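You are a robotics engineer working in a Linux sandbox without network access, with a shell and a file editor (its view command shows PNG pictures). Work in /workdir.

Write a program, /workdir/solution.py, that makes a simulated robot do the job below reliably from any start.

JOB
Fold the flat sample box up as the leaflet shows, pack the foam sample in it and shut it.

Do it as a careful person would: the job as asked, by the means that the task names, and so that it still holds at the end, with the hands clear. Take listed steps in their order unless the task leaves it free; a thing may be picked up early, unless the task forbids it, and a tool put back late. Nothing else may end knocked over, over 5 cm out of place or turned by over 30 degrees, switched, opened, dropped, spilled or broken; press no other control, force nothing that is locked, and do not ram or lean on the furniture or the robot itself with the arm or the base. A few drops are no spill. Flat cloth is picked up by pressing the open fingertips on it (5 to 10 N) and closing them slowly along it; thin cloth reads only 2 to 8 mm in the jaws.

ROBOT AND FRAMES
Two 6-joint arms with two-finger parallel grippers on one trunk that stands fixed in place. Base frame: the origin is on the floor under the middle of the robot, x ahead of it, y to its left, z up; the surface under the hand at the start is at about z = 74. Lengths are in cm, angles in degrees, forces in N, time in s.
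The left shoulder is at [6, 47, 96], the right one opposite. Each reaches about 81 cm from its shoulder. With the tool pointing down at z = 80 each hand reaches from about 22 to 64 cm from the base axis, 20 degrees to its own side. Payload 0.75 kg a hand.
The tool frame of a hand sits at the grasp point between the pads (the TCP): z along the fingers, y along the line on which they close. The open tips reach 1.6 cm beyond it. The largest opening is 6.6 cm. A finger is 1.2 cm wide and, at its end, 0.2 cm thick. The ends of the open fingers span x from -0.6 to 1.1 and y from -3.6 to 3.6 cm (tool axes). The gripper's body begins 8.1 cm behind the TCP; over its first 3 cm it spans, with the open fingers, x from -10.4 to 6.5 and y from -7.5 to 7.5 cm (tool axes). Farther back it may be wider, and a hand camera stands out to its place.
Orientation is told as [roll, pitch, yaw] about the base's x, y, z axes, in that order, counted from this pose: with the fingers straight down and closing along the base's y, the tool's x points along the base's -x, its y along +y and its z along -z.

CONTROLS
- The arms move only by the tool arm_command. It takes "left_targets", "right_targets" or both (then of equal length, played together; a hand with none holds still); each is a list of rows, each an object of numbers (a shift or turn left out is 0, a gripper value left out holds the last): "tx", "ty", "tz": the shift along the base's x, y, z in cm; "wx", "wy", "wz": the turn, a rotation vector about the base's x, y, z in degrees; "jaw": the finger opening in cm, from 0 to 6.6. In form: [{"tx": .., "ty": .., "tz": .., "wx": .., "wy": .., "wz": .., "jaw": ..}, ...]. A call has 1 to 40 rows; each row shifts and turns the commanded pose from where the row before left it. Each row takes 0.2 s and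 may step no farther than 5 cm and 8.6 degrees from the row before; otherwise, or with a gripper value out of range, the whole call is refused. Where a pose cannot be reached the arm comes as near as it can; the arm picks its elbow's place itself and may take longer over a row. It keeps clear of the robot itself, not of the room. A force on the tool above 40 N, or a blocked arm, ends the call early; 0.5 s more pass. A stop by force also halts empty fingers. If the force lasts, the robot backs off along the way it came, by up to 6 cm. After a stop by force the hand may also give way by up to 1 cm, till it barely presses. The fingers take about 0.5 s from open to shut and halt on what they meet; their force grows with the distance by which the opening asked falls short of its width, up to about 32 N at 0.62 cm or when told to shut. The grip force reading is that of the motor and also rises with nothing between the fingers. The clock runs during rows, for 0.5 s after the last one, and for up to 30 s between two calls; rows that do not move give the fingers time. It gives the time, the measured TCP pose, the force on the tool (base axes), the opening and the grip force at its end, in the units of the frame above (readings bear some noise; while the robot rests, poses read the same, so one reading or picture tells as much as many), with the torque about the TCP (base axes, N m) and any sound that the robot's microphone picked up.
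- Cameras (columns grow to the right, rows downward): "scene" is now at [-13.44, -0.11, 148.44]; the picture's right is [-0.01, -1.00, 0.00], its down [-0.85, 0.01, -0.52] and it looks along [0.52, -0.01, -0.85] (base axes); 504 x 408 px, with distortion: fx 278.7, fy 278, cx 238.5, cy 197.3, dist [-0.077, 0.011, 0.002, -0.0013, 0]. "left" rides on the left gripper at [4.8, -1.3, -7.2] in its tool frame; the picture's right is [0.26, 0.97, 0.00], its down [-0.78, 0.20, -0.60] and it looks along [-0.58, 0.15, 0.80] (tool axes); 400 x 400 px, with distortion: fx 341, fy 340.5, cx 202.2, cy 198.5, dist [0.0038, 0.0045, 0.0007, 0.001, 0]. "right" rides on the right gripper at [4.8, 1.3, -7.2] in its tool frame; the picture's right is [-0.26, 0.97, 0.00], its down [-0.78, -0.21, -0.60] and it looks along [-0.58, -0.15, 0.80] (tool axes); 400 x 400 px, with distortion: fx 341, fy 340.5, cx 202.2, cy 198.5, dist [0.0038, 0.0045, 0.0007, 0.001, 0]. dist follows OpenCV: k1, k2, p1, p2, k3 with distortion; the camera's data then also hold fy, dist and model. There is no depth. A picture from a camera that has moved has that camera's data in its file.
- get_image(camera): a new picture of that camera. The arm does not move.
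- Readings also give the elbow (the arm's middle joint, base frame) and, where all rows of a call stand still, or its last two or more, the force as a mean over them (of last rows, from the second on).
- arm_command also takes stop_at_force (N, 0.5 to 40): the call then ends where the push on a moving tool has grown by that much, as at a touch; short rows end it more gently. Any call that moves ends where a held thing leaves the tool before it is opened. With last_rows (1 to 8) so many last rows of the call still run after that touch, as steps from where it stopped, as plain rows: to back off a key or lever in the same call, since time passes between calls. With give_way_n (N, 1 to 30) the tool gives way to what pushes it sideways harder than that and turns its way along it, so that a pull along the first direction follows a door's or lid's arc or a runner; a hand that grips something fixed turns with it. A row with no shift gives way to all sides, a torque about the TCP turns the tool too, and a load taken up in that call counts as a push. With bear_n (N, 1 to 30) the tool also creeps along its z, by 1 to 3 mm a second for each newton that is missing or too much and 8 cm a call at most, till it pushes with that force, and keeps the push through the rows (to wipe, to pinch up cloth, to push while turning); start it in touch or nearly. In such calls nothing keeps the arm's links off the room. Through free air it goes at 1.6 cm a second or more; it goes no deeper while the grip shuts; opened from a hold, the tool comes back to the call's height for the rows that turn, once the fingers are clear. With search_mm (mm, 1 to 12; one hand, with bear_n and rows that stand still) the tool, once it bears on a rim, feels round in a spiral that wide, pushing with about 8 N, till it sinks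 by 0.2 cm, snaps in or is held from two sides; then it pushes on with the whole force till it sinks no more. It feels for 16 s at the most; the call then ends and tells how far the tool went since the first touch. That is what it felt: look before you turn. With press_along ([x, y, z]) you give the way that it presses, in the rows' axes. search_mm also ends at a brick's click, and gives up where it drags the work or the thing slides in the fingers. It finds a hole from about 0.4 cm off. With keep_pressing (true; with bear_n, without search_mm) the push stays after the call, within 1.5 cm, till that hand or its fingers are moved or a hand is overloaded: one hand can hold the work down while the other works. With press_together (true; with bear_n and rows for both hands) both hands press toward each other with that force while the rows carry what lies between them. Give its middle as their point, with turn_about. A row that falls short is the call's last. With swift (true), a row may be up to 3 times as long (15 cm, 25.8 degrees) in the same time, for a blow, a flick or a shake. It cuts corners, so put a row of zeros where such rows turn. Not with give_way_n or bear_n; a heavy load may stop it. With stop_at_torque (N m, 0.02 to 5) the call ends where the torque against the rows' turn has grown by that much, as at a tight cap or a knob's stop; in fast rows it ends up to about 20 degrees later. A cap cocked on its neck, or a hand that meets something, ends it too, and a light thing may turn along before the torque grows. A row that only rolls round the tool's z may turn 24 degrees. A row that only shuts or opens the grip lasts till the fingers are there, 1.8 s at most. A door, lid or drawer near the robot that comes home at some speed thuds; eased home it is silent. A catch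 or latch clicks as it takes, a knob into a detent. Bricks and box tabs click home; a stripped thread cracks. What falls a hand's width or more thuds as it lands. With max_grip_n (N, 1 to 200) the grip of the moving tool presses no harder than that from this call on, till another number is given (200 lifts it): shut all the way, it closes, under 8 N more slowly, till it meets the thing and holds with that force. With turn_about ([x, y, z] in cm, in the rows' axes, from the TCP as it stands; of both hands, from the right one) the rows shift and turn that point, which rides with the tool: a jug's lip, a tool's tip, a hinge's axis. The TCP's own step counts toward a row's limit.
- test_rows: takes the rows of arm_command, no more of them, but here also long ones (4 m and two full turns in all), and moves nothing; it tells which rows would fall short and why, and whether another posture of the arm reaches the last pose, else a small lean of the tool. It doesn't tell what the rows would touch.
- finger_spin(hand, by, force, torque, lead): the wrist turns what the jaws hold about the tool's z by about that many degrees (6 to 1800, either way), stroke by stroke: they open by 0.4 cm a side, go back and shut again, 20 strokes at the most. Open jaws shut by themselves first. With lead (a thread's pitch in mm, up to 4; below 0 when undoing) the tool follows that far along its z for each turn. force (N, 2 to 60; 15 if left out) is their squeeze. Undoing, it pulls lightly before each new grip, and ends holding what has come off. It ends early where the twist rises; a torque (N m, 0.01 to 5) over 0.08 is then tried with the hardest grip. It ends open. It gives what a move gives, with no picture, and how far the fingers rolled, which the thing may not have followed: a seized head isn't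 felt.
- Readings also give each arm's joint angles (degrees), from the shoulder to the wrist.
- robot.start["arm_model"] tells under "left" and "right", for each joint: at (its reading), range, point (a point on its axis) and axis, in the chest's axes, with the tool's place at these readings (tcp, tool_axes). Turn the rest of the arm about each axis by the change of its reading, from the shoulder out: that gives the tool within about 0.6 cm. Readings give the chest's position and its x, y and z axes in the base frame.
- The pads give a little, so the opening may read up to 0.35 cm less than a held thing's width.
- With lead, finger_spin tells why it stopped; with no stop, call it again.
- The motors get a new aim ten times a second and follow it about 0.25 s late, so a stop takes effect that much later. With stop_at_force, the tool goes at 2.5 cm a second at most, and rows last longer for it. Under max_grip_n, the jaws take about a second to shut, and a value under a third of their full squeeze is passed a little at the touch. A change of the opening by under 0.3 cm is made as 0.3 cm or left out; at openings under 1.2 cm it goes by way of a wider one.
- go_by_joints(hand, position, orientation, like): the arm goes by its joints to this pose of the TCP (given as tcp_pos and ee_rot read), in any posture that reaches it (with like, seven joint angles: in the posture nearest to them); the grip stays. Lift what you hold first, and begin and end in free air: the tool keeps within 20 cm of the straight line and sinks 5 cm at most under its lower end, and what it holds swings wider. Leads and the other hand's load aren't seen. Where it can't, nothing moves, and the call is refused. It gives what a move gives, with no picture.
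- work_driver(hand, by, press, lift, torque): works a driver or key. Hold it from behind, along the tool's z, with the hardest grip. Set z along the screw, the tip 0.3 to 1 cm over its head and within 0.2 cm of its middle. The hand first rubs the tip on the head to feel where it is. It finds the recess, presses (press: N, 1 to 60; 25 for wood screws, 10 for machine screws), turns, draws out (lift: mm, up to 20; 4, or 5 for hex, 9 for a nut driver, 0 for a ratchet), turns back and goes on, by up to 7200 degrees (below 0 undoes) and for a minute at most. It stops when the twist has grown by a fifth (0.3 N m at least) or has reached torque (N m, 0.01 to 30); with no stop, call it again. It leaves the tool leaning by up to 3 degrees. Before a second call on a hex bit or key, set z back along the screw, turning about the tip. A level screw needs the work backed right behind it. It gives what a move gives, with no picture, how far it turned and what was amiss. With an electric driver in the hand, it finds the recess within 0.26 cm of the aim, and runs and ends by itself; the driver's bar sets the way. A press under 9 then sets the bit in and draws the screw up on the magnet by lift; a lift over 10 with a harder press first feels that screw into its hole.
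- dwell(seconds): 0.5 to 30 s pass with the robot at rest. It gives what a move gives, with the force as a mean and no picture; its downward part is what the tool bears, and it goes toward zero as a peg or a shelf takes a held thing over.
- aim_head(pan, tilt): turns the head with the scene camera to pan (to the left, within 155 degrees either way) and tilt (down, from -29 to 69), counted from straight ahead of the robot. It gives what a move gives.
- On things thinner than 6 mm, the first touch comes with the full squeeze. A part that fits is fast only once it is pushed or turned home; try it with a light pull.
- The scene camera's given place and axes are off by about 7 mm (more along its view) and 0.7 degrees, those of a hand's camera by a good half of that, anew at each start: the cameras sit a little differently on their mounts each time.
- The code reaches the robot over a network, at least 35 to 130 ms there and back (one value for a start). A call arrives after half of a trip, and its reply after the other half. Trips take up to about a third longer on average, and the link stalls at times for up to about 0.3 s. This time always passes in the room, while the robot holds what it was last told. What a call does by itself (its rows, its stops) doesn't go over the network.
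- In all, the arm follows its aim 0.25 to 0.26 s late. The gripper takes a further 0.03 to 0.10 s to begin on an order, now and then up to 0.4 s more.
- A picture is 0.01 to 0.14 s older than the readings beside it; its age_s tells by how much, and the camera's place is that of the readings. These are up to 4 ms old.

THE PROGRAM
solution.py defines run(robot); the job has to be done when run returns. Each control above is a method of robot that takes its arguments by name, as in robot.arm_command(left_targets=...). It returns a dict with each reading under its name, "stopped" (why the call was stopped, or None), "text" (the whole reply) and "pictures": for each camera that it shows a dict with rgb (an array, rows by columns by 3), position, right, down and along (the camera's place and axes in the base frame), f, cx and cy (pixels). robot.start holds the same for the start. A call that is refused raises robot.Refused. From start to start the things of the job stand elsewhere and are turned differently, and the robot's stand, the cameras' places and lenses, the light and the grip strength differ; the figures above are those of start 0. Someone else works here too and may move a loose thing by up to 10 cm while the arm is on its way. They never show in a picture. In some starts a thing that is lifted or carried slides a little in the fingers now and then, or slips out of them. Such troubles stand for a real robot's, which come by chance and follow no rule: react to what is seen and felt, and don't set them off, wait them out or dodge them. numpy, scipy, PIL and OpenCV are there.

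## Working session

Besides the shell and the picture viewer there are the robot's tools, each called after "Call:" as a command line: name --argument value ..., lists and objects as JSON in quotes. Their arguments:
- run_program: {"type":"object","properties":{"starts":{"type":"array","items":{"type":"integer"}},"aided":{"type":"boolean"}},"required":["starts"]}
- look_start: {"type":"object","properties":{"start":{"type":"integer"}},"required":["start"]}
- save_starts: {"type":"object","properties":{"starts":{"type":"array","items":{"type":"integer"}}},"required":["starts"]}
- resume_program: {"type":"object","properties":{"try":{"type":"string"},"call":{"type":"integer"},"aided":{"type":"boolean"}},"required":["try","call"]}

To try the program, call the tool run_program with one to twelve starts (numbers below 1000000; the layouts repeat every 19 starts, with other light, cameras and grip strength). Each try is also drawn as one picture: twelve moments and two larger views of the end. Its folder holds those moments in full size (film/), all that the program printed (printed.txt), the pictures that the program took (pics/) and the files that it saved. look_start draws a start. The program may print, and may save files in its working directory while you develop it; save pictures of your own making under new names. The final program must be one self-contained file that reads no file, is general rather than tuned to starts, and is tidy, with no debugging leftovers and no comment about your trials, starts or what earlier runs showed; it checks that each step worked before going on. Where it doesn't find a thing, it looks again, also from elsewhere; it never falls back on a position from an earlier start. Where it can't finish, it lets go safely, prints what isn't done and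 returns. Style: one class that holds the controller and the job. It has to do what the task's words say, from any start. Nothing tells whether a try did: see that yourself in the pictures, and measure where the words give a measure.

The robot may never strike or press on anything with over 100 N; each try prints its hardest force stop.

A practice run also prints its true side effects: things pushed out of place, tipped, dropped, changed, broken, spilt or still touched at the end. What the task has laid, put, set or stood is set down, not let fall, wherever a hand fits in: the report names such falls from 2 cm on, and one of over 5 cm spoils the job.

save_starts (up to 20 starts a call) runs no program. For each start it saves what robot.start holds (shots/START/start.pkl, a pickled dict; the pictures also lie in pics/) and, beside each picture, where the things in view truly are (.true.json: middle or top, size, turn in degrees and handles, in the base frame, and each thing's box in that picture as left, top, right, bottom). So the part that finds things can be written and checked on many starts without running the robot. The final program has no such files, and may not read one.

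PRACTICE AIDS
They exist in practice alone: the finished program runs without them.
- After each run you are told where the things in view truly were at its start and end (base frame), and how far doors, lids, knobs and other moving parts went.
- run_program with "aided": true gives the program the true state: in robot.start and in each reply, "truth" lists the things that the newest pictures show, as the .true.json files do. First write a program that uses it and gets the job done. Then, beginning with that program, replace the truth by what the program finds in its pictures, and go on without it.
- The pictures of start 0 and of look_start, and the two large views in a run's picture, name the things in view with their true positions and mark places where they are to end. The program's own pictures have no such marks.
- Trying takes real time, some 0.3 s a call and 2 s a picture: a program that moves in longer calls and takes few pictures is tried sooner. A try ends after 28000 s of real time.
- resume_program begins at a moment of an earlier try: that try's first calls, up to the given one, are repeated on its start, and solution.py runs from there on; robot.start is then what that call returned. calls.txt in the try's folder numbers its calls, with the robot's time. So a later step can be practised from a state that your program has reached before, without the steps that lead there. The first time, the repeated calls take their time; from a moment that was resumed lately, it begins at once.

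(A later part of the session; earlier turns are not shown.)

```bash
cd /workdir && cat src/c_eye.py src/d_hand.py
```

```text
    # ------------------------------------------------------------------ the card's shape

    def cut_edges(self):
        """Samples along the outlines of all panels, with their outward directions."""
        points, normals, owners = [], [], []
        self.sides = np.zeros((len(NAMES), 7, 3))
        for k, name in enumerate(NAMES):
            outline = np.array(PANELS[name][3], float)
            for i, (a, b) in enumerate(zip(outline, np.roll(outline, -1, 0))):
                length, out = np.linalg.norm(b - a), unit([b[1] - a[1], a[0] - b[0]])
                self.sides[k, i] = *out, -out @ a
                for f in np.linspace(0.3, length - 0.3, int(length / 0.55)) / length:
                    p = a + f * (b - a)
                    if not (p[1] < -19.8 and 3.2 < abs(p[0]) < 7.4):    # the tabs
                        points.append((*p, CARD / 2))
                        normals.append((*out, 0))
                        owners.append(k)
        self.samples, self.normals, self.owners = np.array(points), np.array(normals), np.array(owners)

    @staticmethod
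    def panel_poses(box, fold):
        """For each panel, the pose that takes it from the flat card to where it is."""
        poses = {}
        for name, (parent, at, way, _) in PANELS.items():
            if parent is None:
                poses[name] = box
                continue
            crease = np.array([*at, CARD / 2])
            T = pose(turn=fold[name] * np.array([way[1], -way[0], 0]))
            T[:3, 3] = crease - T[:3, :3] @ crease
            poses[name] = poses[parent] @ T
        return poses

    def edge_points(self, box, fold):
        """The samples in the room, their outward directions and their panels' normals."""
        T = np.array(list(self.panel_poses(box, fold).values()))[self.owners]
        return (np.einsum('nij,nj->ni', T[:, :3, :3], self.samples) + T[:, :3, 3],
                np.einsum('nij,nj->ni', T[:, :3, :3], self.normals), T[:, :3, 2])

    def hits(self, box, fold, eye, points):
        """For the rays from the eye through these points: at how many times that distance each panel is met."""
        back = inverse(np.array(list(self.panel_poses(box, fold).values())))
        origin = back[:, :3, :3] @ eye + back[:, :3, 3]
        ray = (points - eye) @ np.swapaxes(back[:, :3, :3], 1, 2)
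        far = (CARD / 2 - origin[:, None, 2]) / np.where(ray[..., 2] == 0, 1e-9, ray[..., 2])
        met = origin[:, None] + far[..., None] * ray
        met[..., 2] = 1
        within = (met @ np.swapaxes(self.sides, 1, 2)).max(-1) <= 0
        return np.where(within & (far > 0), far, np.inf).T

    # ------------------------------------------------------------------ cameras

    def snap(self, camera):
        view = dict(self.robot.get_image(camera=camera)['pictures'][camera], name=camera)
        if camera in HANDS:
            view['q'], view['jaw'] = self.q[camera].copy(), self.reading[f'{camera}_opening']
        return view

    @staticmethod
    def hand_camera(h, mount):
        """A hand camera's pose in its tool's frame."""
        s = SIGN[h]
        T = pose((4.81, -1.29 * s, -7.17))
        T[:3, :3] = Rotation.from_matrix(np.transpose([(0.2558 * s, 0.9667, 0), (-0.776, 0.2053 * s, -0.5964),
                                                       (-0.5765, 0.1528 * s, 0.8027)])).as_matrix()
        return T @ pose(mount[3:], mount[:3])

    def camera(self, view, mount=None, offset=None):
        """The true pose of the camera that took this view."""
        name = view['name']
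        mount = self.mount[name] if mount is None else mount
        if name in HANDS:
            q = view['q'] + (self.offset[name] if offset is None else offset)
            return self.fk(name, q) @ self.hand_camera(name, mount)
        axes = np.transpose([view['right'], view['down'], view['along']])
        return pose(view['position'], turn_of(axes)) @ pose(mount[3:], mount[:3])

    @staticmethod
    def project(view, eye, points):
        """Pixels of these points; those far outside the lens's field come out as nan."""
        p = (np.asarray(points, float) - eye[:3, 3]) @ eye[:3, :3]
        depth = np.where(p[..., 2] > 0.6 * np.hypot(p[..., 0], p[..., 1]), p[..., 2], np.nan)
        x, y = p[..., 0] / depth, p[..., 1] / depth
        k1, k2, p1, p2, k3 = view['dist']
        r = x * x + y * y
        return np.stack([view['f'] * (x * k + 2 * p1 * x * y + p2 * (r + 2 * x * x)) + view['cx'],
                         view['fy'] * (y * k + p1 * (r + 2 * y * y) + 2 * p2 * x * y) + view['cy']], -1)

    @staticmethod
    def sample(image, pixels):
        """The image's values at these pixels (a grid of them); nan outside it."""
        pixels = np.nan_to_num(pixels, nan=-9).astype(np.float32)
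        return cv2.remap(image, pixels[..., 0], pixels[..., 1], cv2.INTER_LINEAR, borderValue=(np.nan,) * 3)

    @staticmethod
    def redness(view):
        """Red less green: well over zero on the card, well under it on the table, near it on all else."""
        if 'redness' not in view:
            rgb = view['rgb'].astype(np.float32)
            view['redness'] = cv2.GaussianBlur(rgb[..., 0] - rgb[..., 1], (0, 0), 0.6)
        return view['redness']

    def plan_view(self, view, image, height=0.0):
        """The image laid on a level plane: rows are x from 0, columns y from -70, two to the cm."""
        x, y = np.meshgrid(np.arange(0, 95, 0.5), np.arange(-70, 85, 0.5), indexing='ij')
        return self.sample(image, self.project(view, self.camera(view), np.stack([x, y, 0 * x + TABLE + height], -1)))

    # ------------------------------------------------------------------ the flat card as a target

    def find_flat(self, view):
        """The pose of the flat card in a scene view, or None."""
        red = np.nan_to_num(self.plan_view(view, self.redness(view)))
        seen = np.pad((red > 10).astype(np.float32) - (red < -8), 80)
        best = (0,)
        for yaw in range(0, 360, 4):
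            shape = np.zeros((161, 161), np.uint8)
            for *_, outline in PANELS.values():
                corners = 80 + 2 * np.array(outline) @ spin(2, yaw)[:2, :2].T
                cv2.fillPoly(shape, [np.round(corners[:, ::-1] * 16).astype(np.int32)], 1, shift=4)
            template = 2 * shape.astype(np.float32) - cv2.dilate(shape, np.ones((13, 13)))
            _, score, _, (column, row) = cv2.minMaxLoc(cv2.matchTemplate(seen, template, cv2.TM_CCORR))
            best = max(best, (score / shape.sum(), row / 2, column / 2 - 70, yaw))
        return pose((best[1], best[2], TABLE), (0, 0, best[3])) if best[0] > 0.55 else None

    def outline_edges(self, view, eye, points, outward, reach):
        """Where the card meets the table within reach (pixels) of these points, along the outline's normals."""
        at = self.project(view, eye, points)
        along = unit(self.project(view, eye, points + 0.01 * np.cross([0, 0, 1], outward)) - at)
        normal = along[:, ::-1] * [-1, 1]
        steps = np.arange(-reach - 3, reach + 3.01, 0.5)
        red = self.sample(self.redness(view), at[:, None] + steps[:, None] * normal[:, None])
        drop = np.where((red[:, :-12] > 8) & (red[:, 12:] < -8), red[:, 4:-8] - red[:, 8:-4], -1)
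        first = np.nan_to_num(drop, nan=-1).argmax(1)
        ramp = np.take_along_axis(red, first[:, None] + np.arange(13), 1)
        with np.errstate(all='ignore'):
            share = np.clip((ramp - ramp[:, -1:]) / (ramp[:, :1] - ramp[:, -1:]), 0, 1)
        edge = steps[first] + (share.sum(1) - 0.5) / 2
        found = (drop[np.arange(len(first)), first] > 5) & np.isfinite(edge)
        return points[found], (at + edge[:, None] * normal)[found], normal[found]

    def flat_outline(self):
        """The samples on the outline of the flat card as a whole, on its upper face."""
        flat = dict.fromkeys(NAMES, 0.0)
        beyond = self.hits(np.eye(4), flat, np.array([0, 0, 99.0]), self.samples + 0.4 * self.normals)
        free = np.isinf(beyond).all(1)
        return self.samples[free] + [0, 0, CARD / 2], self.normals[free]

    def sight_flat(self, view, reaches):
        """The camera's pose in the flat card's frame and a matrix that weighs errors in it, or None."""
        guess = inverse(self.box) @ self.camera(view)
        outline = self.flat_outline()
        x, prior = np.zeros(6), np.diag(1 / np.array([3.5, 3.5, 3.5, 1, 1, 1]) ** 2)
        for reach in reaches:
            points, pixels, normals = self.outline_edges(view, guess @ pose(x[3:], x[:3]), *outline, reach)
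            if len(points) < 20:
                return None

            def errors(x):
                return ((self.project(view, guess @ pose(x[3:], x[:3]), points) - pixels) * normals).sum(1)

            for i in range(3):
                e = errors(x)
                J = np.transpose([(errors(x + 0.001 * d) - e) / 0.001 for d in np.eye(6)])
                weight = 0.25 / (e ** 2 + max(reach / 4 / (1 + i), 0.4) ** 2)
                known = J.T @ (J * weight[:, None])
                x -= np.linalg.solve(known + prior, J.T @ (weight * e) + prior @ x)
        if np.mean(np.abs(e) < 1) < 0.8:
            return None
        spread = inverse(known + 1e-4 * np.eye(6)) + np.diag([0.12] * 3 + [0.06] * 3) ** 2
        return guess @ pose(x[3:], x[:3]), np.linalg.cholesky(inverse(spread)).T

    # ------------------------------------------------------------------ calibration

    @staticmethod
    def finger_outline():
        """Points on the outline of the open fingers as their camera sees them, in tool axes."""
        points = [(x, 3.3, 1.6) for x in np.linspace(-0.04, 0.63, 5)]
        points += [(-0.184 - 0.35 * d, 3.3 + 0.091 * d, 1.6 - d) for d in np.linspace(0.3, 3, 7)]
        points += [(0.776 + 0.222 * d, 3.497 + 0.373 * d, 1.6 - d) for d in np.linspace(0.3, 1.7, 5)]
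        return np.r_[points, np.multiply(points, [1, -1, 1])]

    def finger_distances(self, h):
        """For each pixel, its distance from the outline of what stayed dark in all of this hand's views."""
        light = cv2.GaussianBlur(self.backdrop[h], (0, 0), 0.8)
        dark = cv2.morphologyEx((light < 0.45 * np.median(light[:200])).astype(np.uint8), cv2.MORPH_OPEN, np.ones((3, 3)))
        _, labels, stats, _ = cv2.connectedComponentsWithStats(dark)
        dark = (stats[:, 4] > 4000)[labels] & (labels > 0)
        return np.where(dark, 0.5 - distance_transform_edt(dark), distance_transform_edt(~dark) - 0.5)

    def add_sighting(self, view, place):
        """Uses a view of the flat card, lying at its place of this number, for the calibration."""
        name = view['name']
        if name in HANDS and view['jaw'] > OPEN - 0.05:
            self.backdrop[name] = np.maximum(self.backdrop.get(name, 0), view['rgb'].max(2))
        sighting = self.sight_flat(view, (40, 25, 15, 8, 4, 3, 3) if name in HANDS else (8, 4, 3, 2))
        if sighting is not None:
            self.sightings.append((view, place, *sighting))
        return sighting is not None

    def calibrate(self):
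        """Fits the cameras' mounts, the joints' offsets and the card's places to all sightings."""
        places = sorted({s[1] for s in self.sightings})
        views = {s[0]['name']: s[0] for s in self.sightings}
        fingers = {h: self.finger_distances(h) for h in self.backdrop if h in views}
        outline = self.finger_outline()
        joints, hand, head = [1.2, 1.2, 1.2, 3, 3, 3], [0.25] * 3 + [0.33] * 3, [0.6] * 3 + [0.6, 0.6, 1]

        def unpack(x):
            cards = {p: pose((*c[:2], TABLE), (0, 0, c[2])) for p, c in zip(places, x[30:].reshape(-1, 3))}
            return dict(zip(HANDS + ('scene',), x[12:30].reshape(3, 6))), dict(zip(HANDS, x[:12].reshape(2, 6))), cards

        def errors(x):
            mounts, offsets, cards = unpack(x)
            out = [x[:30] / np.r_[joints, joints, hand, hand, head]]
            for view, place, seen, weight in self.sightings:
                D = inverse(cards[place] @ seen) @ self.camera(view, mounts[view['name']], offsets.get(view['name']))
                e = weight @ np.r_[np.degrees(cv2.Rodrigues(D[:3, :3])[0][:, 0]), D[:3, 3]]
                out.append(e / (1 + e @ e / 25) ** 0.25)
            for h, distances in fingers.items():
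                pixels = self.project(views[h], self.hand_camera(h, mounts[h]), outline)
                e = map_coordinates(distances, np.nan_to_num(pixels).T[::-1], order=1, mode='nearest')
                out.append(0.3 * e / (1 + e * e) ** 0.25)
            return np.concatenate(out)

        cards = {place: self.camera(view) @ inverse(seen) for view, place, seen, _ in self.sightings[::-1]}
        x = np.concatenate([*self.offset.values(), *self.mount.values(),
                            *[(*cards[p][:2, 3], turn_of(cards[p])[2]) for p in places]])
        fit = least_squares(errors, x, max_nfev=12, ftol=1e-3)
        self.mount, offsets, cards = unpack(fit.x)
        for h in HANDS:
            self.goal[h] = self.goal[h] + offsets[h] - self.offset[h]
        self.offset, self.box = offsets, cards[places[-1]]
        return fit

    def lookouts(self, h):
        """Joint angles from which this hand has a good view of the flat card's outline."""
        rng, found = np.random.default_rng(0), []
        outline = carry(self.box, self.flat_outline()[0])
        outline = outline[outline[:, 0] > PLATFORM[0] + 3]
        view = dict(f=1, fy=1, cx=0, cy=0, dist=np.zeros(5))
        for _ in range(1500):
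            at = carry(self.box, rng.uniform((-14, -28, 8), (14, 22, 20)))
            lean = rng.uniform(-25, 25, 2) - (15 * SIGN[h], 0)
            q = self.ik(h, pose(at, (*lean, 0)) @ pose(turn=(0, 0, rng.uniform(-180, 180))) @ pose(turn=(0, 180, 0)))
            if self.leeway(h, q) < 10:
                continue
            u, v = self.project(view, self.fk(h, q) @ self.hand_camera(h, self.mount[h]), outline).T
            seen = outline[(np.maximum(np.abs(u), np.abs(v)) < 0.55) & ((v < -0.3) | (np.abs(u) < 0.2)), :2]
            if len(seen) > 50 and np.linalg.eigvalsh(np.cov(seen.T))[0] > 8 and self.room(h, q, transit=True) > 4:
                found.append(q)
        return np.array(found)

    def survey(self, h, place, count):
        """Looks at the flat card with this hand from poses that differ as much as may be."""
        choices = self.lookouts(h)
        if not len(choices):
            return
        weights = np.array([1.5, 1.5, 1, 1, 1, 0.35])
        taken = [s[0]['q'] for s in self.sightings if s[0]['name'] == h]
        picks = []
        for _ in range(count):
            if taken + picks:
                apart = np.linalg.norm((choices[:, None] - np.array(taken + picks)) * weights, axis=-1).min(1)
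            else:
                apart = self.fk(h, choices)[:, 2, 3]
            picks.append(choices[apart.argmax()])
        while picks:
            q = picks.pop(int(np.argmin(np.linalg.norm(np.array(picks) - self.goal[h], axis=1))))
            self.travel(h, q, OPEN)
            if self.add_sighting(self.snap(h), place):
                self.calibrate()

    # ------------------------------------------------------------------ handling

    def crease(self, name, along):
        """A frame on this panel's crease: x leads on from its parent, z is the way it folds."""
        parent, at, way, _ = PANELS[name]
        at = (at[0], along) if way[0] else (along, at[1])
        T = pose((*at, CARD / 2), (0, 0, np.degrees(np.arctan2(way[1], way[0]))))
        return self.panel_poses(self.box, self.fold)[parent] @ T

    @staticmethod
    def stance(at, point, across, jaw=OPEN, finger=0):
        """(pose, jaw) with the tool pointing this way and its jaws closing along across.

        With finger 0 the spot midway between the fingertips is at the given place; with 1 or -1
        the inner edge of the fingertip on that side of across.
        """
        y = unit(across)
        z = unit(point - y * (y @ point))
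        T = np.eye(4)
        T[:3, :3] = np.transpose([np.cross(y, z), y, z])
        T[:3, 3] = np.asarray(at, float) - T[:3, :3] @ (TIP + [0, finger * jaw / 2, 0])
        return T, jaw

    def placed(self, h, frame, way):
        """A way in this frame as one in the room, with the hand's fingers swapped if so chosen."""
        swap = pose((2 * TIP[0], 0, 0), (0, 0, 180)) if self.flip[h] else np.eye(4)
        return [(frame @ T @ swap, jaw) for T, jaw in way]

    def merit(self, h, frame, way, other=None):
        """How much room this way leaves, with the fingers the better way round; that way is chosen."""
        merits = []
        for self.flip[h] in (0, 1):
            q = self.ik(h, [T for T, _ in self.placed(h, frame, way)])
            merits.append(min(self.leeway(h, q) / 3, self.room(h, q, other=other)))
        self.flip[h] = int(np.argmax(merits))
        return max(merits)

    def approach(self, h, frame, way):
        """Travels to the start of a way."""
        if self.merit(h, frame, way) < 0:
            raise Stuck(f'the {h} hand has no room')
        T, jaw = self.placed(h, frame, way)[0]
        self.travel(h, self.ik(h, T), jaw)

    def go(self, h, frame, way, step=1.5, **options):
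        self.move(h, self.placed(h, frame, way), step, **options)

    def fingertip(self, h, frame, finger=0):
        """Where a fingertip is in this frame."""
        side = finger * (-1 if self.flip[h] else 1) * self.reading[f'{h}_opening'] / 2
        return carry(inverse(frame) @ self.tool(h), TIP + [0, side, 0])

    def holding_way(self, h, at, lean=32):
        """Both fingertips come down on the floor at this spot, with the tool leaning to its own side."""
        point = (0, -SIGN[h] * sin(lean), -cos(lean))
        return [self.stance((*at, CARD + 0.48 * sin(lean) + z), point, (1, 0, 0)) for z in (8, 1, 0)]

    def hold(self, h, at, push=1.4):
        way = self.holding_way(h, at)
        self.approach(h, self.box, way)
        self.go(h, self.box, way[1:2], 2.5)
        self.settle(h)
        self.pressing[h] = 0
        self.go(h, self.box, way[2:], 0.6)
        self.pressing[h] = push
        self.play(h, [(self.goal[h], OPEN)])

    def lift_off(self, h, by=8):
        self.pressing.pop(h, None)
        self.move(h, [(pose((0, 0, by)) @ self.fk(h, self.goal[h]), self.jaw[h])], 2.5)

    def chisel(self, u, z, tilt=5, lean=0, jaw=OPEN):
        """In a crease's frame: the outer finger's tip at (u, z), its face sloping outward by tilt."""
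        point = (-sin(tilt) * cos(lean), -sin(lean), -cos(tilt) * cos(lean))
        return self.stance((u, 0, z + 0.48 * abs(sin(lean))), point, (cos(tilt), 0, -sin(tilt)), jaw, 1)

    def sweep_way(self, length, angles, lean, tilt=5):
        """The outer finger's face takes a panel by its edge through these angles, then its tip pushes it over."""
        way = []
        for a in angles:
            if a <= 90:
                u, z = length * cos(a) - sin(tilt) - 0.3 * cos(a), max(length * sin(a) - 1.1, 0.1)
            else:
                u, z = (length - 1.1) * cos(a) + CARD / 2, (length - 1.1) * sin(a) - cos(a) * CARD / 2
            way.append(self.chisel(u, z, tilt * np.clip((130 - a) / 40, 0, 1), lean * np.clip((a - 30) / 60, 0, 1)))
        return way

    def pry(self, h, name, along, length):
        """Lifts a panel that lies on the table by pressing a fingertip on its edge, so that it stays ajar."""
        frame, table = self.crease(name, along), -CARD / 2
        self.go(h, frame, [self.chisel(length + 0.8, 0.6)])
        self.settle(h)
        self.pressing[h] = 0.4
        self.go(h, frame, [self.chisel(length + 0.8, table)], 0.5)
        self.go(h, frame, [self.chisel(length - 0.9, table)], 0.5)
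        del self.pressing[h]
        arc = [self.chisel((length - 0.9) * cos(a), table + length * sin(a)) for a in (8, 16, 24, 32, 40)]
        self.go(h, frame, arc, 0.19)
        held = np.hypot(*self.fingertip(h, frame, 1)[::2])
        self.go(h, frame, [self.chisel(length + 0.8, length * sin(40))])
        return held

    def ear_way(self, down, angles, jaw=0, depth=1.7):
        """In an ear's frame: the jaws straddle its upper edge and go round with it."""
        grip, _ = self.stance((3.5, down * depth, 0), (0, down, 0), (0, 0, 1))
        return [(pose(turn=(0, -a, 0)) @ grip, jaw) for a in angles]
```

```bash
cd /workdir && cat dev/harness.py dev/lib.py dev/x1.py dev/x5.py dev/x7.py dev/x8.py dev/x10.py dev/off.py
```

```text
import pickle, time, traceback
np.set_printoptions(precision=2,suppress=True,linewidth=200)
class Tap:
    def __init__(s,r,own): s.r=r; s.own=own; s.start=r.start; s.Refused=r.Refused
    def __getattr__(s,n):
        def f(**k):
            o=getattr(s.r,n)(**k); s.own.got(o,n); return o
        return f
class Dev(BoxPacker):
    def __init__(s,robot):
        s.n=0; s.T={}; s.log=[]; s.out=open('out.txt','w'); s.clock=0; s.txt=open('texts.txt','w'); s.fresh=set()
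        s.got(robot.start,'start'); s.n=0
        super().__init__(Tap(robot,s))
        if RESUME:
            s.__dict__.update(pickle.load(open(RESUME,'rb'))); s.pressing=dict(s.pressing or {})
    def got(s,o,n):
        print(s.n+1,n,o.get('text','').split('truth')[0][:1500],file=s.txt,flush=True)
        s.n+=1; s.clock=o.get('clock',s.clock)
        for t in o.get('truth',[]): s.T[t['name'].replace('flat sample box ','')]=t
        s.fresh={t['name'].replace('flat sample box ','') for t in o.get('truth',[])}
    def p(s,*a): print(*a,file=s.out,flush=True)
    def snap(s,c):
        v=super().snap(c)
        s.log.append(dict(view=dict(v),n=s.n,eye=s.camera(v),truth=(s.true_box(),s.true_fold()) if s.T else None,box=s.box,fold=dict(s.fold),fresh=s.fresh,tag=getattr(s,'tag','')))
        return v
    def mark(s,name):
        d={k:v for k,v in s.__dict__.items() if k not in('robot','out','log','txt')}
        pickle.dump(d,open(f'ck_{name}.pkl','wb')); s.p(f'== {name} call {s.n} t={s.clock:.0f} cpu={time.process_time():.0f}')
    TN={'front':'front wall','top':'wall top','inner':'inner wall','back':'back wall','lid':'lid','flap':'lid flap'}
    for e,f in (('far','right'),('near','left')):
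        TN.update({f'{e} side':f'{f} side',f'{e} front ear':f'{f} front ear',f'{e} back ear':f'{f} back ear',f'{e} wing':f'{f} lid wing'})
    def true_fold(s): return {n:float(s.T[s.TN[n]]['now']) if n in s.TN and s.TN[n] in s.T else 0.0 for n in NAMES}
    def true_box(s):
        ref={'front wall':(0,-9.05),'back wall':(0,8.85),'left side':(-9.62,-.115),'right side':(9.62,-.115)}
        k=[n for n in ref if n in s.T and n in s.fresh]
        if len(k)<2: return None
        A=np.array([ref[n] for n in k])@[1,1j]; P=np.array([s.T[n]['pivot'][:2] for n in k])@[1,1j]
        z=((P-P.mean())*np.conj(A-A.mean())).sum(); z/=abs(z); c=P.mean()-z*A.mean()
        return getattr(s,'G',np.eye(4))@pose((c.real,c.imag,TABLE),(0,0,np.degrees(np.angle(z))))
    def cheat(s):
        b=s.true_box()
        if b is not None: s.box=b
        s.fold=s.true_fold()
    def brief(s,tag,*hands):
        b=s.true_box(); t=s.T.get('flat sample box',{})
        bb=b if b is not None else s.box
        s.p(f'{tag} #{s.n}',*[f"{h[0]}:{carry(inverse(bb)@s.tool(h),TIP)} miss{s.miss(h)} j{s.reading[h+'_opening']}/{s.reading[h+'_finger_force']}" for h in hands],
            'box',None if b is None else np.r_[b[:2,3],turn_of(b)[2]].round(1),*(['z',t.get('centre',[0,0,0])[2],'tilt',t.get('tilt')] if t.get('tilt') else []),
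            ' '.join(f"{''.join(w[0] for w in k.split()) if ' ' in k else k}={v:.0f}" for k,v in s.true_fold().items() if abs(v)>.7))
def run(robot):
    d=Dev(robot)
    try: main(d)
    except Exception: d.p(traceback.format_exc()); print('EXC')
    finally:
        for l in d.log: l['view'].pop('redness',None)
        pickle.dump(d.log,open('log.pkl','wb')); d.p('end',d.n,d.clock)
def ear(d,h,name,over,hold=5):
    d.cheat(); side=name.split()[0]+' side'; d.fold[side]=87
    F=d.crease(name,14.64*(1 if 'far' in name else -1)); down=-np.sign(F[2,1]); a=d.fold[name]
    W=lambda *k,**kw:d.ear_way(down,*k,**kw)
    way=W([a],3,-3)+W(np.arange(0,over+1,20)); d.p(name,'merit',d.merit(h,F,way))
    d.approach(h,F,way); d.go(h,F,W([a],3)); d.settle(h); d.go(h,F,W([a])); d.brief('start',h)
    d.go(h,F,W(np.linspace(a,90,9))); d.brief(' ',h); d.go(h,F,W(np.linspace(90,over,8))); d.brief(' ',h)
    d.dwell(hold); d.brief('held',h); d.go(h,F,W(np.linspace(over,90,7))+W([90],2.5)+W([90],2.5,-3)); d.brief('free',h)
def drag(d,h,x,y,B):
    up=np.array([0,-SIGN[h]*sin(20),-cos(20)])
    P=lambda z,j:d.stance((x,y,z),up,(1,0,0),j)
    d.approach(h,d.box,[P(8,4),P(2.5,4)])
    d.go(h,d.box,[P(2.5,4)]); d.settle(h); d.go(h,d.box,[P(2.5,0)]); d.brief('pinch',h)
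    d.go(h,B,[P(2.6,0)],1); d.settle(h); d.go(h,B,[P(2.6,4),P(8,4)]); d.snap('scene'); d.brief('dragged',h); d.cheat()
def e(a): return np.array([cos(a),sin(a)])
def spot(a,f,r=3.7): return 5.25*e(a)+.5*e(a+f*.3)+r*e(a+f)+CARD/2*e(a+f-90)
def snd(d):
    l=[l for l in d.reading['text'].split('\n') if 'sound' in l or 'hear' in l or 'click' in l]
    if l: d.p(l)

def foam(d,F,P,h='right'):
    G=lambda z,j:d.stance((0,0,z),np.array([0,0,-1.]),(0,1,0),j)
    d.approach(h,F,[G(7,OPEN),G(1,OPEN)]); d.go(h,F,[G(4,OPEN)]); d.settle(h); d.go(h,F,[G(.6,OPEN)],1); d.brief("at",h); d.go(h,F,[G(.6,0)],max_grip_n=4); d.dwell(1.5); d.brief("shut",h); d.go(h,F,[G(8,0)]); d.brief('up',h)
    d.go(h,P,[G(8,0),G(.8,0)]); d.settle(h); d.brief("set",h); d.go(h,P,[G(.8,OPEN)],max_grip_n=200); d.go(h,P,[G(9,OPEN)]); d.foam=P
def over(d,h,name,y,top,hold):
    L=5.16; lean=20*SIGN[h]*(1 if 'far' in name else -1); d.cheat(); F=d.crease(name,y)
    way=[d.chisel(3,8,0,lean)]+d.sweep_way(L,(70,90,110,130,150,top),lean)
    d.approach(h,F,way); d.go(h,F,way[1:],.8); d.brief('over',h); d.dwell(hold); d.brief('held',h)
    d.go(h,F,d.sweep_way(L,(150,130,110,80,60),lean)+[d.chisel(3,8,0,lean)],1.5); d.brief('free',h)
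def snd(d):
    l=[l for l in d.reading['text'].split('truth')[0].split('\n') if l and not l.startswith(('left','right','chest','head','clock'))]
    if l: d.p(l)
def main(d):
    d.play({h:[(p,OPEN) for p in d.sweep([d.goal[h],d.home(h)])] for h in HANDS})
    d.note(d.robot.aim_head(pan=0,tilt=56),{})
    v=d.snap('scene'); d.box=d.find_flat(v); d.p(d.box[:2,3],turn_of(d.box)); d.p(d.add_sighting(v,0))
    L=d.T.get('leaflet for the sample box')
    if L: d.leaflet=pose((*L['centre'][:2],TABLE),(0,0,L['yaw']+90))@pose((-9.65,0,0))
    F=d.T['foam sample']; d.foam=pose((*F['centre'][:2],TABLE),(0,0,F['yaw']))
    d.calibrate(); d.brief('scene')
    for h in HANDS:
        d.survey(h,0,7); d.p(h,len(d.sightings),d.offset[h],d.mount[h],d.box[:2,3],turn_of(d.box)[2],'miss',d.miss(h))
        d.travel(h,d.home(h))
    d.snap('scene'); d.brief('cal',*HANDS); d.p(d.offset,d.mount,d.box[:2,3],turn_of(d.box)[2])
    d.mark('cal')
    for h in HANDS:
        s=SIGN[h]
        for x,y,lean,yaw in ((0,0,25,90),(8,8*s,10,0),(-6,4*s,30,-90)):
            T=d.box@pose((x,y,0),(-s*lean,0,0))@pose(turn=(0,0,yaw))@pose(turn=(0,180,0))@pose(-TIP)
            up=lambda z:pose((0,0,z))@T
            d.p('leeway',d.leeway(h,d.ik(h,up(3))),d.room(h,d.ik(h,up(0))))
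            d.travel(h,d.ik(h,up(3))); d.brief('over',h); d.settle(h); d.brief('settled',h)
            for z in (1,-.3,-1.0,1):
                d.pressing={h} if z<0 else set(); d.move({h:[(up(z),OPEN)]},step=1); d.brief(f'  z={z}',h)
            d.move({h:[(up(3),OPEN)]})
        d.travel(h,d.home(h))
def side(d,h,name,y):
    L=5.16; lean=20*SIGN[h]*(1 if 'far' in name else -1)
    d.cheat(); d.approach(h,d.crease(name,y),[d.chisel(L+.8,6),d.chisel(L+.8,0)]+d.sweep_way(L,(30,90,150),lean))
    for k in range(6):
        d.cheat()
        if d.fold[name]>10: break
        r=d.pry(h,name,y,L); d.brief(f'pry {r:.2f}',h)
    F=d.crease(name,y); a=d.fold[name]
    d.go(h,F,[d.chisel(L+.8,max(.1,L*sin(a)-1.1))]); d.go(h,F,d.sweep_way(L,np.arange(a,91,15),lean),.8); d.brief('90',h)
    d.go(h,F,d.sweep_way(L,(110,130,150),lean),.8); d.brief('150',h); d.dwell(5); d.brief('held',h)
    d.go(h,F,d.sweep_way(L,(130,110,80,60),lean)+[d.chisel(3,8,0,lean)],1.5); d.brief('free',h)
def main(d):
    d.snap('scene'); d.cheat(); d.flip['right']=0
    side(d,'left','far side',4)
    d.lift_off('right'); d.travel('right',d.home('right')); d.snap('scene'); d.cheat(); d.mark('far')
    h='left'; up=np.array([0,-sin(20),-cos(20)])
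    P=lambda z,j,dx=0:d.stance((9.62+dx,3,z),up,(1,0,0),j)
    d.approach(h,d.box,[P(8,4),P(2.5,4)])
    d.go(h,d.box,[P(2.5,4)]); d.settle(h); d.go(h,d.box,[P(2.5,0)]); d.brief('pinch',h)
    for z in (1.5,4):
        d.go(h,d.box,[P(2.5+z,0,-z*z/48)],1); d.brief(f'lift {z}',h); d.p(d.T['flat sample box'])
    d.go(h,d.box,[P(2.5,0)],1); d.brief('down',h)
    B=pose((39,3,TABLE),(0,0,10)); d.go(h,B,[P(2.6,0)],1); d.settle(h); d.go(h,B,[P(2.6,4),P(8,4)]); d.snap('scene'); d.brief('dragged',h); d.cheat()
    d.hold(h,(0,6)); d.brief('hold',h)
    side(d,'right','near side',-5); d.snap('scene'); d.mark('sides')
def main(d):
    F=d.T['foam sample']; d.p(d.G); d.foam=d.G@pose((36.8,-24.4,TABLE),(0,0,47)); h='right'
    G=lambda z,j:d.stance((0,0,z),np.array([0,0,-1.]),(0,1,0),j)
    d.approach(h,d.foam,[G(12,OPEN),G(1,OPEN)]); d.snap(h)
    d.go(h,d.foam,[G(5,OPEN)]); d.settle(h); d.snap(h)
    d.go(h,d.foam,[G(.8,OPEN)],1); d.brief('at',h)
    for j in (5.4,5.0,4.6):
        d.go(h,d.foam,[G(.8,j)]); d.brief('grip',h)
    d.go(h,d.foam,[G(5,4.6)]); d.brief('up',h); d.snap(h)
    P=pose((46,-31,TABLE),(0,0,0))
    d.go(h,P,[G(5,4.6),G(.8,4.6)]); d.settle(h); d.go(h,P,[G(.8,OPEN),G(8,OPEN)]); d.foam=P; d.snap('scene'); d.p(d.T['foam sample']); d.cheat()
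    d.hold('left',(0,1)); d.brief('hold','left'); d.mark('D')
    name='front'; L=10.8
    Fr=d.crease(name,0)
    d.approach(h,Fr,[d.chisel(L+.8,6),d.chisel(L+.8,0)])
    d.go(h,Fr,[d.chisel(L+.8,.6)]); d.settle(h); d.pressing[h]=.4
    d.go(h,Fr,[d.chisel(L+.8,-CARD/2)],.5); d.go(h,Fr,[d.chisel(L-.9,-CARD/2)],.5); del d.pressing[h]; d.brief('pre',h); d.snap(h)
    for a in (4,8,14,20,26,32):
        d.go(h,Fr,[d.chisel((L-.9)*cos(a),L*sin(a)-CARD/2)],.2); d.brief(f'a={a}',h); d.p(d.fingertip(h,Fr,1))
    d.snap(h); d.go(h,Fr,[d.chisel(L+.8,L*sin(32))]); d.brief('off',h); d.snap('scene'); d.brief('off',h); d.mark('pried')
def main(d):
    h='right'; d.cheat(); F=d.crease('front',0)
    def upper(p,t,j): return d.chisel(*(p+j*e(-t)),t,0,j)
    def both(f,a,r):
        p=spot(a,f,r); v=p-3.5*e(a)-(CARD/2,0)
        return upper(p,max(0,np.degrees(np.arctan2(v[1],-v[0]))),np.hypot(v[0],max(v[1],0)))
    w2=[upper(spot(a,f,r),55,6.4) for a,f,r in ((35,20,4.6),(43,21,4.6),(62,23,4.6),(80,26,4.6),(87,36,4.6),(89,50,4.6),(88,62,4.55))]
    w3=[both(f,a,r) for f,a,r in ((74,85,4.5),(88,83,4.4),(72,80,4.6),(58,80,4.6),(72,81,4.4),(86,82,4.1),(98,83,3.9),(110,84,3.8),(125,86,3.8),(140,87,3.6),(155,88,3.5),(168,90,3.4),(178,90,3.4))]
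    for k,w in enumerate(w2+w3): d.go(h,F,[w],.7); d.dwell(2) if k==8 else 0; d.brief(f'{k}',h); snd(d)
    d.mark('down')
    d.go(h,F,[(w3[-1][0],0)]); d.brief('shut',h); snd(d); d.mark('shut')
    d.go(h,F,[(w3[-1][0],2)]); d.brief('open',h); d.lift_off(h); d.brief('off',h); d.snap(h); d.travel(h,d.home(h)); d.snap('scene'); d.brief('front',h); d.mark('front')
def main(d):
    h='right'; d.lift_off('left'); d.travel('left',d.home('left')); d.snap('scene'); d.cheat(); B=d.box
    S=lambda x,z,l=0,j=0:d.stance((x,-8.85,z),np.array([sin(l),0,-cos(l)]),(0,-1,0),j)
    def do(h,tag,w,step=.5,**k):
        d.go(h,B,w,step,**k); d.brief(tag,h); d.p(d.reading[h+'_force']); snd(d)
    do(h,'loose',[S(0,2.6,0,1.6)],max_grip_n=8); do(h,'slide',[S(-4,2.2,25,1.6)],1); d.snap('scene'); d.cheat(); B=d.box; do(h,'grip',[S(-4,2.2,25,.75)]); d.dwell(1); d.brief('held',h)
    g='left'; P=lambda z:d.stance((6,-8.83,z),np.array([0,-sin(25),-cos(25)]),(1,0,0),0)
    d.p(d.merit(g,B,[P(9),P(5.6)])); d.approach(g,B,[P(9),P(5.6)]); d.go(g,B,[P(6.8)]); d.settle(g); d.pressing[g]=0; d.mark('press'); do(g,'touch',[P(5.7)])
    for p in (1,1.7,2.4,3):
        d.pressing[g]=p; do(g,f'p{p}',[P(5.7)])
    d.snap(g); d.lift_off(g); d.brief('off'); snd(d)
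    do(h,'open',[S(-4,2.2,25,4)],max_grip_n=200)
import sys,pickle,glob,types,numpy as np
np.set_printoptions(precision=1,suppress=True,linewidth=220)
src=''.join(open(f).read() for f in sorted(glob.glob('/workdir/src/[a-y]_*.py')))
exec(compile(src,'src','exec'),globals())
def mk(n=4):
    class R: start=pickle.load(open(f'/workdir/shots/{n}/start.pkl','rb'))
    b=BoxPacker(R)
    for h in HANDS: b.goal[h]=b.home(h)
    return b
def fmap(b,f,xs=range(27,43,2),ys=range(-12,17,4),yaws=(-10,0,10,20,30)):
    print('      '+'   '.join(f'yaw {w:3d} y={ys[0]}..{ys[-1]}'.ljust(3*len(ys)) for w in yaws))
    for x in xs:
        row=[]
        for w in yaws:
            s=''
            for y in ys:
                b.box=pose((x,y,TABLE),(0,0,w))
                for h in HANDS: b.goal[h]=b.home(h)
                m=f(); s+='  .' if m<0 else f'{min(m,9):3.0f}'
            row.append(s)
        print(f'x={x:3d}',' | '.join(row))
def held(b,h,at):
    way=b.holding_way(h,at); m=b.merit(h,b.box,way); b.goal[h]=b.ik(h,b.placed(h,b.box,way)[-1][0]); return m
```

```bash
cd /workdir; ls pics runs/036_start4 runs/036_start4/pics runs/038_start4; cat runs/036_start4/out.txt; cat runs/038_start4/out.txt; python3 -c "
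import json
t=json.load(open('shots/4/pics/000_scene.true.json'))
print(json.dumps(t)[:3500])"
```

```text
pics:

runs/036_start4:
calls.txt
ck_down.pkl
ck_front.pkl
ck_shut.pkl
film
film.png
log.pkl
out.txt
pics
printed.txt
solution.py
texts.txt

runs/036_start4/pics:
296_right.json
296_right.png
298_scene.json
298_scene.png

runs/038_start4:
calls.txt
ck_press.pkl
film
film.png
log.pkl
out.txt
pics
printed.txt
solution.py
texts.txt
0 #223 r:[  0.03 -18.24   4.47] miss[-0.03 -0.02  0.05] j6.42/0.1 box [36.3  2.  -0.6] front=43 top=1 inner=20 fs=82 ffe=88 fbe=85 ns=83 nfe=90 nbe=93
1 #224 r:[  0.13 -16.94   5.82] miss[-0.13 -0.2  -0.3 ] j6.42/0.0 box [36.3  2.  -0.6] front=46 top=1 inner=20 fs=82 ffe=88 fbe=85 ns=83 nfe=90 nbe=93
2 #225 r:[ -0.03 -14.18   7.13] miss[0.03 0.16 0.  ] j6.42/0.0 box [36.3  2.  -0.6] front=63 top=2 inner=20 fs=82 ffe=88 fbe=85 ns=83 nfe=90 nbe=93
3 #226 r:[ -0.17 -10.63   7.33] miss[0.17 0.   0.24] j6.42/0.0 box [36.3  2.  -0.6] front=81 top=3 inner=24 fs=82 ffe=88 fbe=85 ns=83 nfe=90 nbe=93
4 #227 r:[-0.   -8.67  7.11] miss[ 0.    0.02 -0.01] j6.42/0.0 box [36.3  2.  -0.6] front=90 top=5 inner=27 fs=82 ffe=88 fbe=85 ns=83 nfe=90 nbe=93
5 #228 r:[ 0.01 -7.5   6.23] miss[-0.01  0.06  0.04] j6.42/0.4 box [36.3  2.  -0.6] front=91 top=10 inner=38 fs=82 ffe=88 fbe=85 ns=83 nfe=90 nbe=93
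6 #229 r:[ 0.11 -7.17  5.57] miss[-0.11  0.14 -0.04] j6.46/1.4 box [36.3  2.  -0.6] front=93 top=11 inner=41 fs=82 ffe=88 fbe=85 ns=83 nfe=90 nbe=93
7 #230 r:[-0.11 -7.2   5.77] miss[ 0.11 -0.11 -0.25] j5.78/0.0 box [36.3  2.  -0.6] front=94 top=14 inner=44 fs=82 ffe=88 fbe=85 ns=82 nfe=90 nbe=93
8 #232 r:[-0.18 -7.23  4.84] miss[ 0.18 -0.14  0.2 ] j5.21/0.3 box [36.3  2.  -0.6] front=91 top=14 inner=68 fs=82 ffe=88 fbe=85 ns=82 nfe=90 nbe=93
9 #233 r:[-0.21 -7.8   5.28] miss[0.23 0.03 0.47] j6.04/0.3 box [36.3  2.  -0.8] front=84 top=9 inner=64 fs=82 ffe=88 fbe=85 ns=82 nfe=90 nbe=93
10 #234 r:[ 0.05 -8.27  6.1 ] miss[-0.02  0.16  0.11] j6.35/0.3 box [36.3  2.  -0.8] front=83 top=5 inner=49 fs=82 ffe=88 fbe=85 ns=82 nfe=90 nbe=93
11 #235 r:[-0.22 -7.72  5.97] miss[ 0.24 -0.04 -0.29] j5.74/0.1 box [36.3  2.  -0.8] front=90 top=5 inner=51 fs=82 ffe=88 fbe=85 ns=82 nfe=90 nbe=93
12 #236 r:[-0.2  -7.5   5.27] miss[ 0.22 -0.1  -0.15] j5.05/0.5 box [36.3  2.  -0.8] front=88 top=9 inner=68 fs=82 ffe=88 fbe=85 ns=82 nfe=90 nbe=93
13 #237 r:[-0.16 -7.51  4.58] miss[ 0.18 -0.05  0.08] j4.6/1.1 box [36.3  2.  -0.8] front=89 top=11 inner=83 fs=82 ffe=88 fbe=85 ns=82 nfe=90 nbe=93
14 #238 r:[ 0.02 -7.42  4.18] miss[-0.01 -0.14  0.05] j3.99/0.3 box [36.3  2.  -0.8] front=90 top=11 inner=96 fs=83 ffe=88 fbe=85 ns=83 nfe=90 nbe=93
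15 #239 r:[ 0.08 -7.46  4.09] miss[-0.06 -0.13 -0.38] j3.5/0.2 box [36.3  2.  -0.8] front=90 top=11 inner=105 fs=84 ffe=88 fbe=85 ns=84 nfe=90 nbe=93
16 #240 r:[ 0.13 -7.64  3.87] miss[-0.11 -0.24 -0.73] j3.08/7.8 box [36.3  2.  -0.8] front=90 top=13 inner=111 fs=84 ffe=88 fbe=85 ns=84 nfe=90 nbe=93
17 #241 r:[ 0.21 -8.01  3.49] miss[-0.21 -0.23 -0.89] j2.28/16.8 box [36.3  2.  -0.6] front=90 top=22 inner=116 fs=85 ffe=88 fbe=85 ns=85 nfe=90 nbe=93
18 #242 r:[ 0.2  -8.49  2.91] miss[-0.2  -0.01 -0.57] j1.44/14.2 box [36.3  2.  -0.6] front=90 top=40 inner=119 fs=87 ffe=88 fbe=85 ns=87 nfe=90 nbe=93
19 #244 r:[-0.17 -8.86  1.8 ] miss[0.27 0.29 0.43] j0.72/1.8 box [36.3  1.8 -1.1] z 74.2 tilt 1 front=90 top=52 inner=125 back=1 fs=88 ffe=88 fbe=85 ns=88 nfe=90 nbe=93
== down call 244 t=491 cpu=1
shut #245 r:[-0.15 -8.85  1.9 ] miss[0.06 0.26 0.33] j0.49/33.3 box [36.4  1.8 -0.6] z 74.3 tilt 1 front=90 top=54 inner=126 back=1 fs=88 ffe=88 fbe=85 ns=88 nfe=90 nbe=93
== shut call 245 t=492 cpu=1
open #246 r:[-0.08 -8.15  2.48] miss[-0.28 -0.08 -0.25] j1.98/2.6 box [36.6  1.4 -0.2] z 74.3 tilt 1 front=90 top=41 inner=116 back=1 fs=87 ffe=88 fbe=85 ns=87 nfe=90 nbe=93
off #247 r:[-0.26 -7.9  10.78] miss[-0.12 -0.28 -0.54] j1.86/0.0 box [36.6  1.4 -0. ] front=51 top=28 inner=73 fs=84 ffe=88 fbe=85 ns=86 nfe=90 nbe=93
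front #250 r:[ -5.9  -41.36  28.76] miss[ 0.02 -0.04 -0.36] j1.86/0.2 box [36.6  1.4 -0. ] front=51 top=28 inner=73 fs=84 ffe=88 fbe=85 ns=86 nfe=90 nbe=93
== front call 250 t=501 cpu=1
end 250 500.6
loose #249 r:[-0.13 -8.26  2.95] miss[-0.29 -0.24 -0.35] j1.63/1.3 box [37.2  2.  -0.5] z 74.8 tilt 4 front=90 top=46 inner=119 back=2 lid=2 fs=88 ffe=88 fbe=85 ns=88 nfe=90 nbe=93
[-8.2, -9.7, 1.5]
slide #250 r:[-0.12 -8.44  2.42] miss[-0.15 -0.16 -0.22] j1.63/1.1 box [33.9  2.1 -6.7] z 74.4 tilt 2 front=90 top=45 inner=121 back=1 fs=88 ffe=88 fbe=85 ns=88 nfe=90 nbe=93
[4.4, 9.8, -0.5]
grip #252 r:[-0.1  -8.84  2.18] miss[0.   0.17 0.02] j0.76/2.1 box [30.1  2.4 -6.5] z 74.2 tilt 1 front=90 top=53 inner=124 fs=88 ffe=88 fbe=85 ns=88 nfe=90 nbe=93
[3.0, 10.4, -5.0]
held #253 r:[-0.05 -8.79  2.21] miss[ 0.01  0.15 -0.01] j0.76/1.3 box [30.   2.3 -6.7] z 74.3 tilt 1 front=90 top=53 inner=124 fs=88 ffe=88 fbe=85 ns=88 nfe=90 nbe=93
0.20709371312192282
== press call 259 t=518 cpu=1
touch #260 l:[10.36 -8.9   6.53] miss[-0.33  0.32 -0.83] j0.0/25.7 box [30.   2.3 -6.7] z 74.4 tilt 1 front=90 top=52 inner=124 fs=88 ffe=88 fbe=85 ns=88 nfe=90 nbe=93
[0.4, -0.5, 3.4]
p1 #261 l:[10.17 -8.66  5.56] miss[-0.14  0.01  0.14] j0.0/25.4 box [29.9  2.4 -6.5] z 74.4 tilt 1 front=90 top=52 inner=124 fs=88 ffe=88 fbe=85 ns=88 nfe=90 nbe=93
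[0.8, -1.5, 4.1]
p1.7 #262 l:[10.25 -8.68  5.45] miss[-0.18 -0.06  0.25] j0.0/25.4 box [29.8  2.4 -6. ] z 74.4 tilt 1 front=90 top=52 inner=124 fs=88 ffe=88 fbe=85 ns=88 nfe=90 nbe=93
[8.9, -10.1, -1.7]
p2.4 #263 l:[10.28 -8.68  5.41] miss[-0.18 -0.11  0.29] j0.0/25.8 box [29.7  2.4 -5.9] z 74.4 tilt 1 front=90 top=52 inner=124 fs=88 ffe=88 fbe=85 ns=88 nfe=90 nbe=93
[-4.7, 6.8, 0.1]
p3 #264 l:[10.32 -8.7   5.42] miss[-0.19 -0.08  0.28] j0.0/25.8 box [29.7  2.4 -6.1] z 74.5 tilt 2 front=90 top=52 inner=124 fs=88 ffe=88 fbe=85 ns=88 nfe=90 nbe=93
[4.4, -4.3, 2.0]
off #266 box [29.7  2.4 -5.6] z 74.4 tilt 1 front=90 top=52 inner=124 fs=88 ffe=88 fbe=85 fw=1 ns=88 nfe=90 nbe=93
open #267 r:[ 0.1  -7.81  2.16] miss[-0.05 -0.2   0.04] j3.95/0.1 box [29.7  1.7 -5.6] front=88 top=39 inner=104 fs=88 ffe=88 fbe=85 fw=1 ns=88 nfe=90 nbe=93
[-3.4, -8.6, 4.1]
end 267 524.8
{"time_s": 0.0, "things": [{"name": "flat sample box", "centre": [36.2, 4.1, 74.1], "size": [19.2, 17.9, 0.2], "yaw": 10.0, "tilt": 0, "foot_top_z": [74.0, 74.2], "box": [139, 154, 214, 222]}, {"name": "foam sample", "centre": [36.8, -24.4, 75.7], "size": [11.0, 5.6, 3.4], "yaw": 47.0, "tilt": 0, "foot_top_z": [74.0, 77.4], "box": [243, 145, 281, 175]}, {"name": "flat sample box inside", "top": [36.2, 4.3, 74.2], "size": [16.6, 14.6], "yaw": 10.0}, {"name": "flat sample box inner wall", "centre": [39.2, -12.8, 74.1], "handles": [[39.5, -14.5, 74.1]], "moves": "turns", "axis": [-0.98, -0.18, 0.0], "pivot": [38.8, -10.3, 74.1], "now": -0.0, "shut_open": [90.0, 0.0], "box": [207, 143, 245, 191]}, {"name": "flat sample box left front ear", "centre": [26.2, -9.5, 74.1], "handles": [[27.7, -11.5, 74.1]], "moves": "turns", "axis": [-0.98, -0.18, 0.0], "pivot": [25.7, -6.6, 74.1], "now": -0.0, "shut_open": [90.0, 0.0], "box":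 [214, 192, 237, 212]}, {"name": "flat sample box wall top", "centre": [38.7, -10.0, 74.1], "moves": "turns", "axis": [-0.98, -0.18, 0.0], "pivot": [38.7, -9.8, 74.1], "now": -0.0, "shut_open": [90.0, 0.0], "box": [205, 148, 230, 192]}, {"name": "flat sample box front wall", "centre": [38.2, -7.3, 74.1], "moves": "turns", "axis": [-0.98, -0.18, 0.0], "pivot": [37.8, -4.7, 74.1], "now": -0.0, "shut_open": [90.0, 0.0], "box": [191, 148, 230, 198]}, {"name": "flat sample box back wall", "centre": [34.1, 15.5, 74.1], "moves": "turns", "axis": [0.98, 0.18, 0.0], "pivot": [34.6, 13.0, 74.1], "now": -0.0, "shut_open": [90.0, 0.0], "box": [123, 173, 157, 230]}, {"name": "flat sample box left back ear", "centre": [22.2, 13.3, 74.1], "handles": [[22.8, 15.6, 74.1]], "moves": "turns", "axis": [0.98, 0.18, 0.0], "pivot": [22.6, 10.5, 74.1], "now": 0.0, "shut_open": [90.0, 0.0], "box": [140, 222, 162, 235]}, {"name": "flat sample box lid", "centre": [32.1, 26.5, 74.1], "moves": "turns", "axis": [0.98, 0.18, 0.0], "pivot": [33.7, 18.1, 74.1], "now": 0.0, "shut_open": [90.0, 0.0], "box": [70, 179, 140, 251]}, {"name": "flat sample box right back ear", "centre": [46.1, 17.6, 74.1], "handles": [[45.3, 19.6, 74.1]], "moves": "turns", "axis": [0.98, 0.18, 0.0], "pivot": [46.7, 14.9, 74.1], "now": 0.0, "shut_open": [90.0, 0.0], "box": [120, 162, 139, 179]}, {"name": "flat sample box left side", "centre": [24.2, 2.0, 74.1], "moves": "turns", "axis": [-0.18, 0.98, 0.0], "pivot": [26.7, 2.4, 74.1], "now": 0.0, "shut_open": [90.0, 0.0], "box": [159, 198, 220, 231]}, {"name": "flat sample box left lid wing", "centre": [20.9, 24.9, 74.1], "handles": [[19.1, 25.8, 74.1]], "moves": "turns", "axis": [-0.18, 0.98, 0.0], "pivot": [23.0, 24.9, 74.1], "now": 0.0, "shut_open": [90.0, 0.0], "box": [96, 229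, 138, 247]}, {"name": "flat sample box right side", "centre": [48.2, 6.3, 74.1], "moves": "turns", "axis": [0.18, -0.98, 0.0], "pivot": [45.6, 5.8, 74.1], "now": 0.0, "shut_open": [90.0, 0.0], "box": [135, 143, 190, 173]}, {"name": "flat sample box right front ear", "centre": [50.2, -5.2, 74.1], "handles": [[50.2, -7.5, 74.1]], "moves": "turns", "axis": [-0.98, -0.18, 0.0], "pivot": [49.8, -2.3, 74.1], "now": -0.0, "shut_open": [90.0, 0.0], "box": [185, 139, 206, 153]}, {"name": "flat sample box right lid wing", "centre": [43.2, 28.9, 74.1], "handles": [[44.6, 30.4, 74.1]], "moves": "turns", "axis": [0.18, -0.98, 0.0], "pivot": [41.2, 28.2, 74.1], "now": 0.0, "shut_open": [90.0, 0.0], "box": [71, 176, 122, 200]}]}
```

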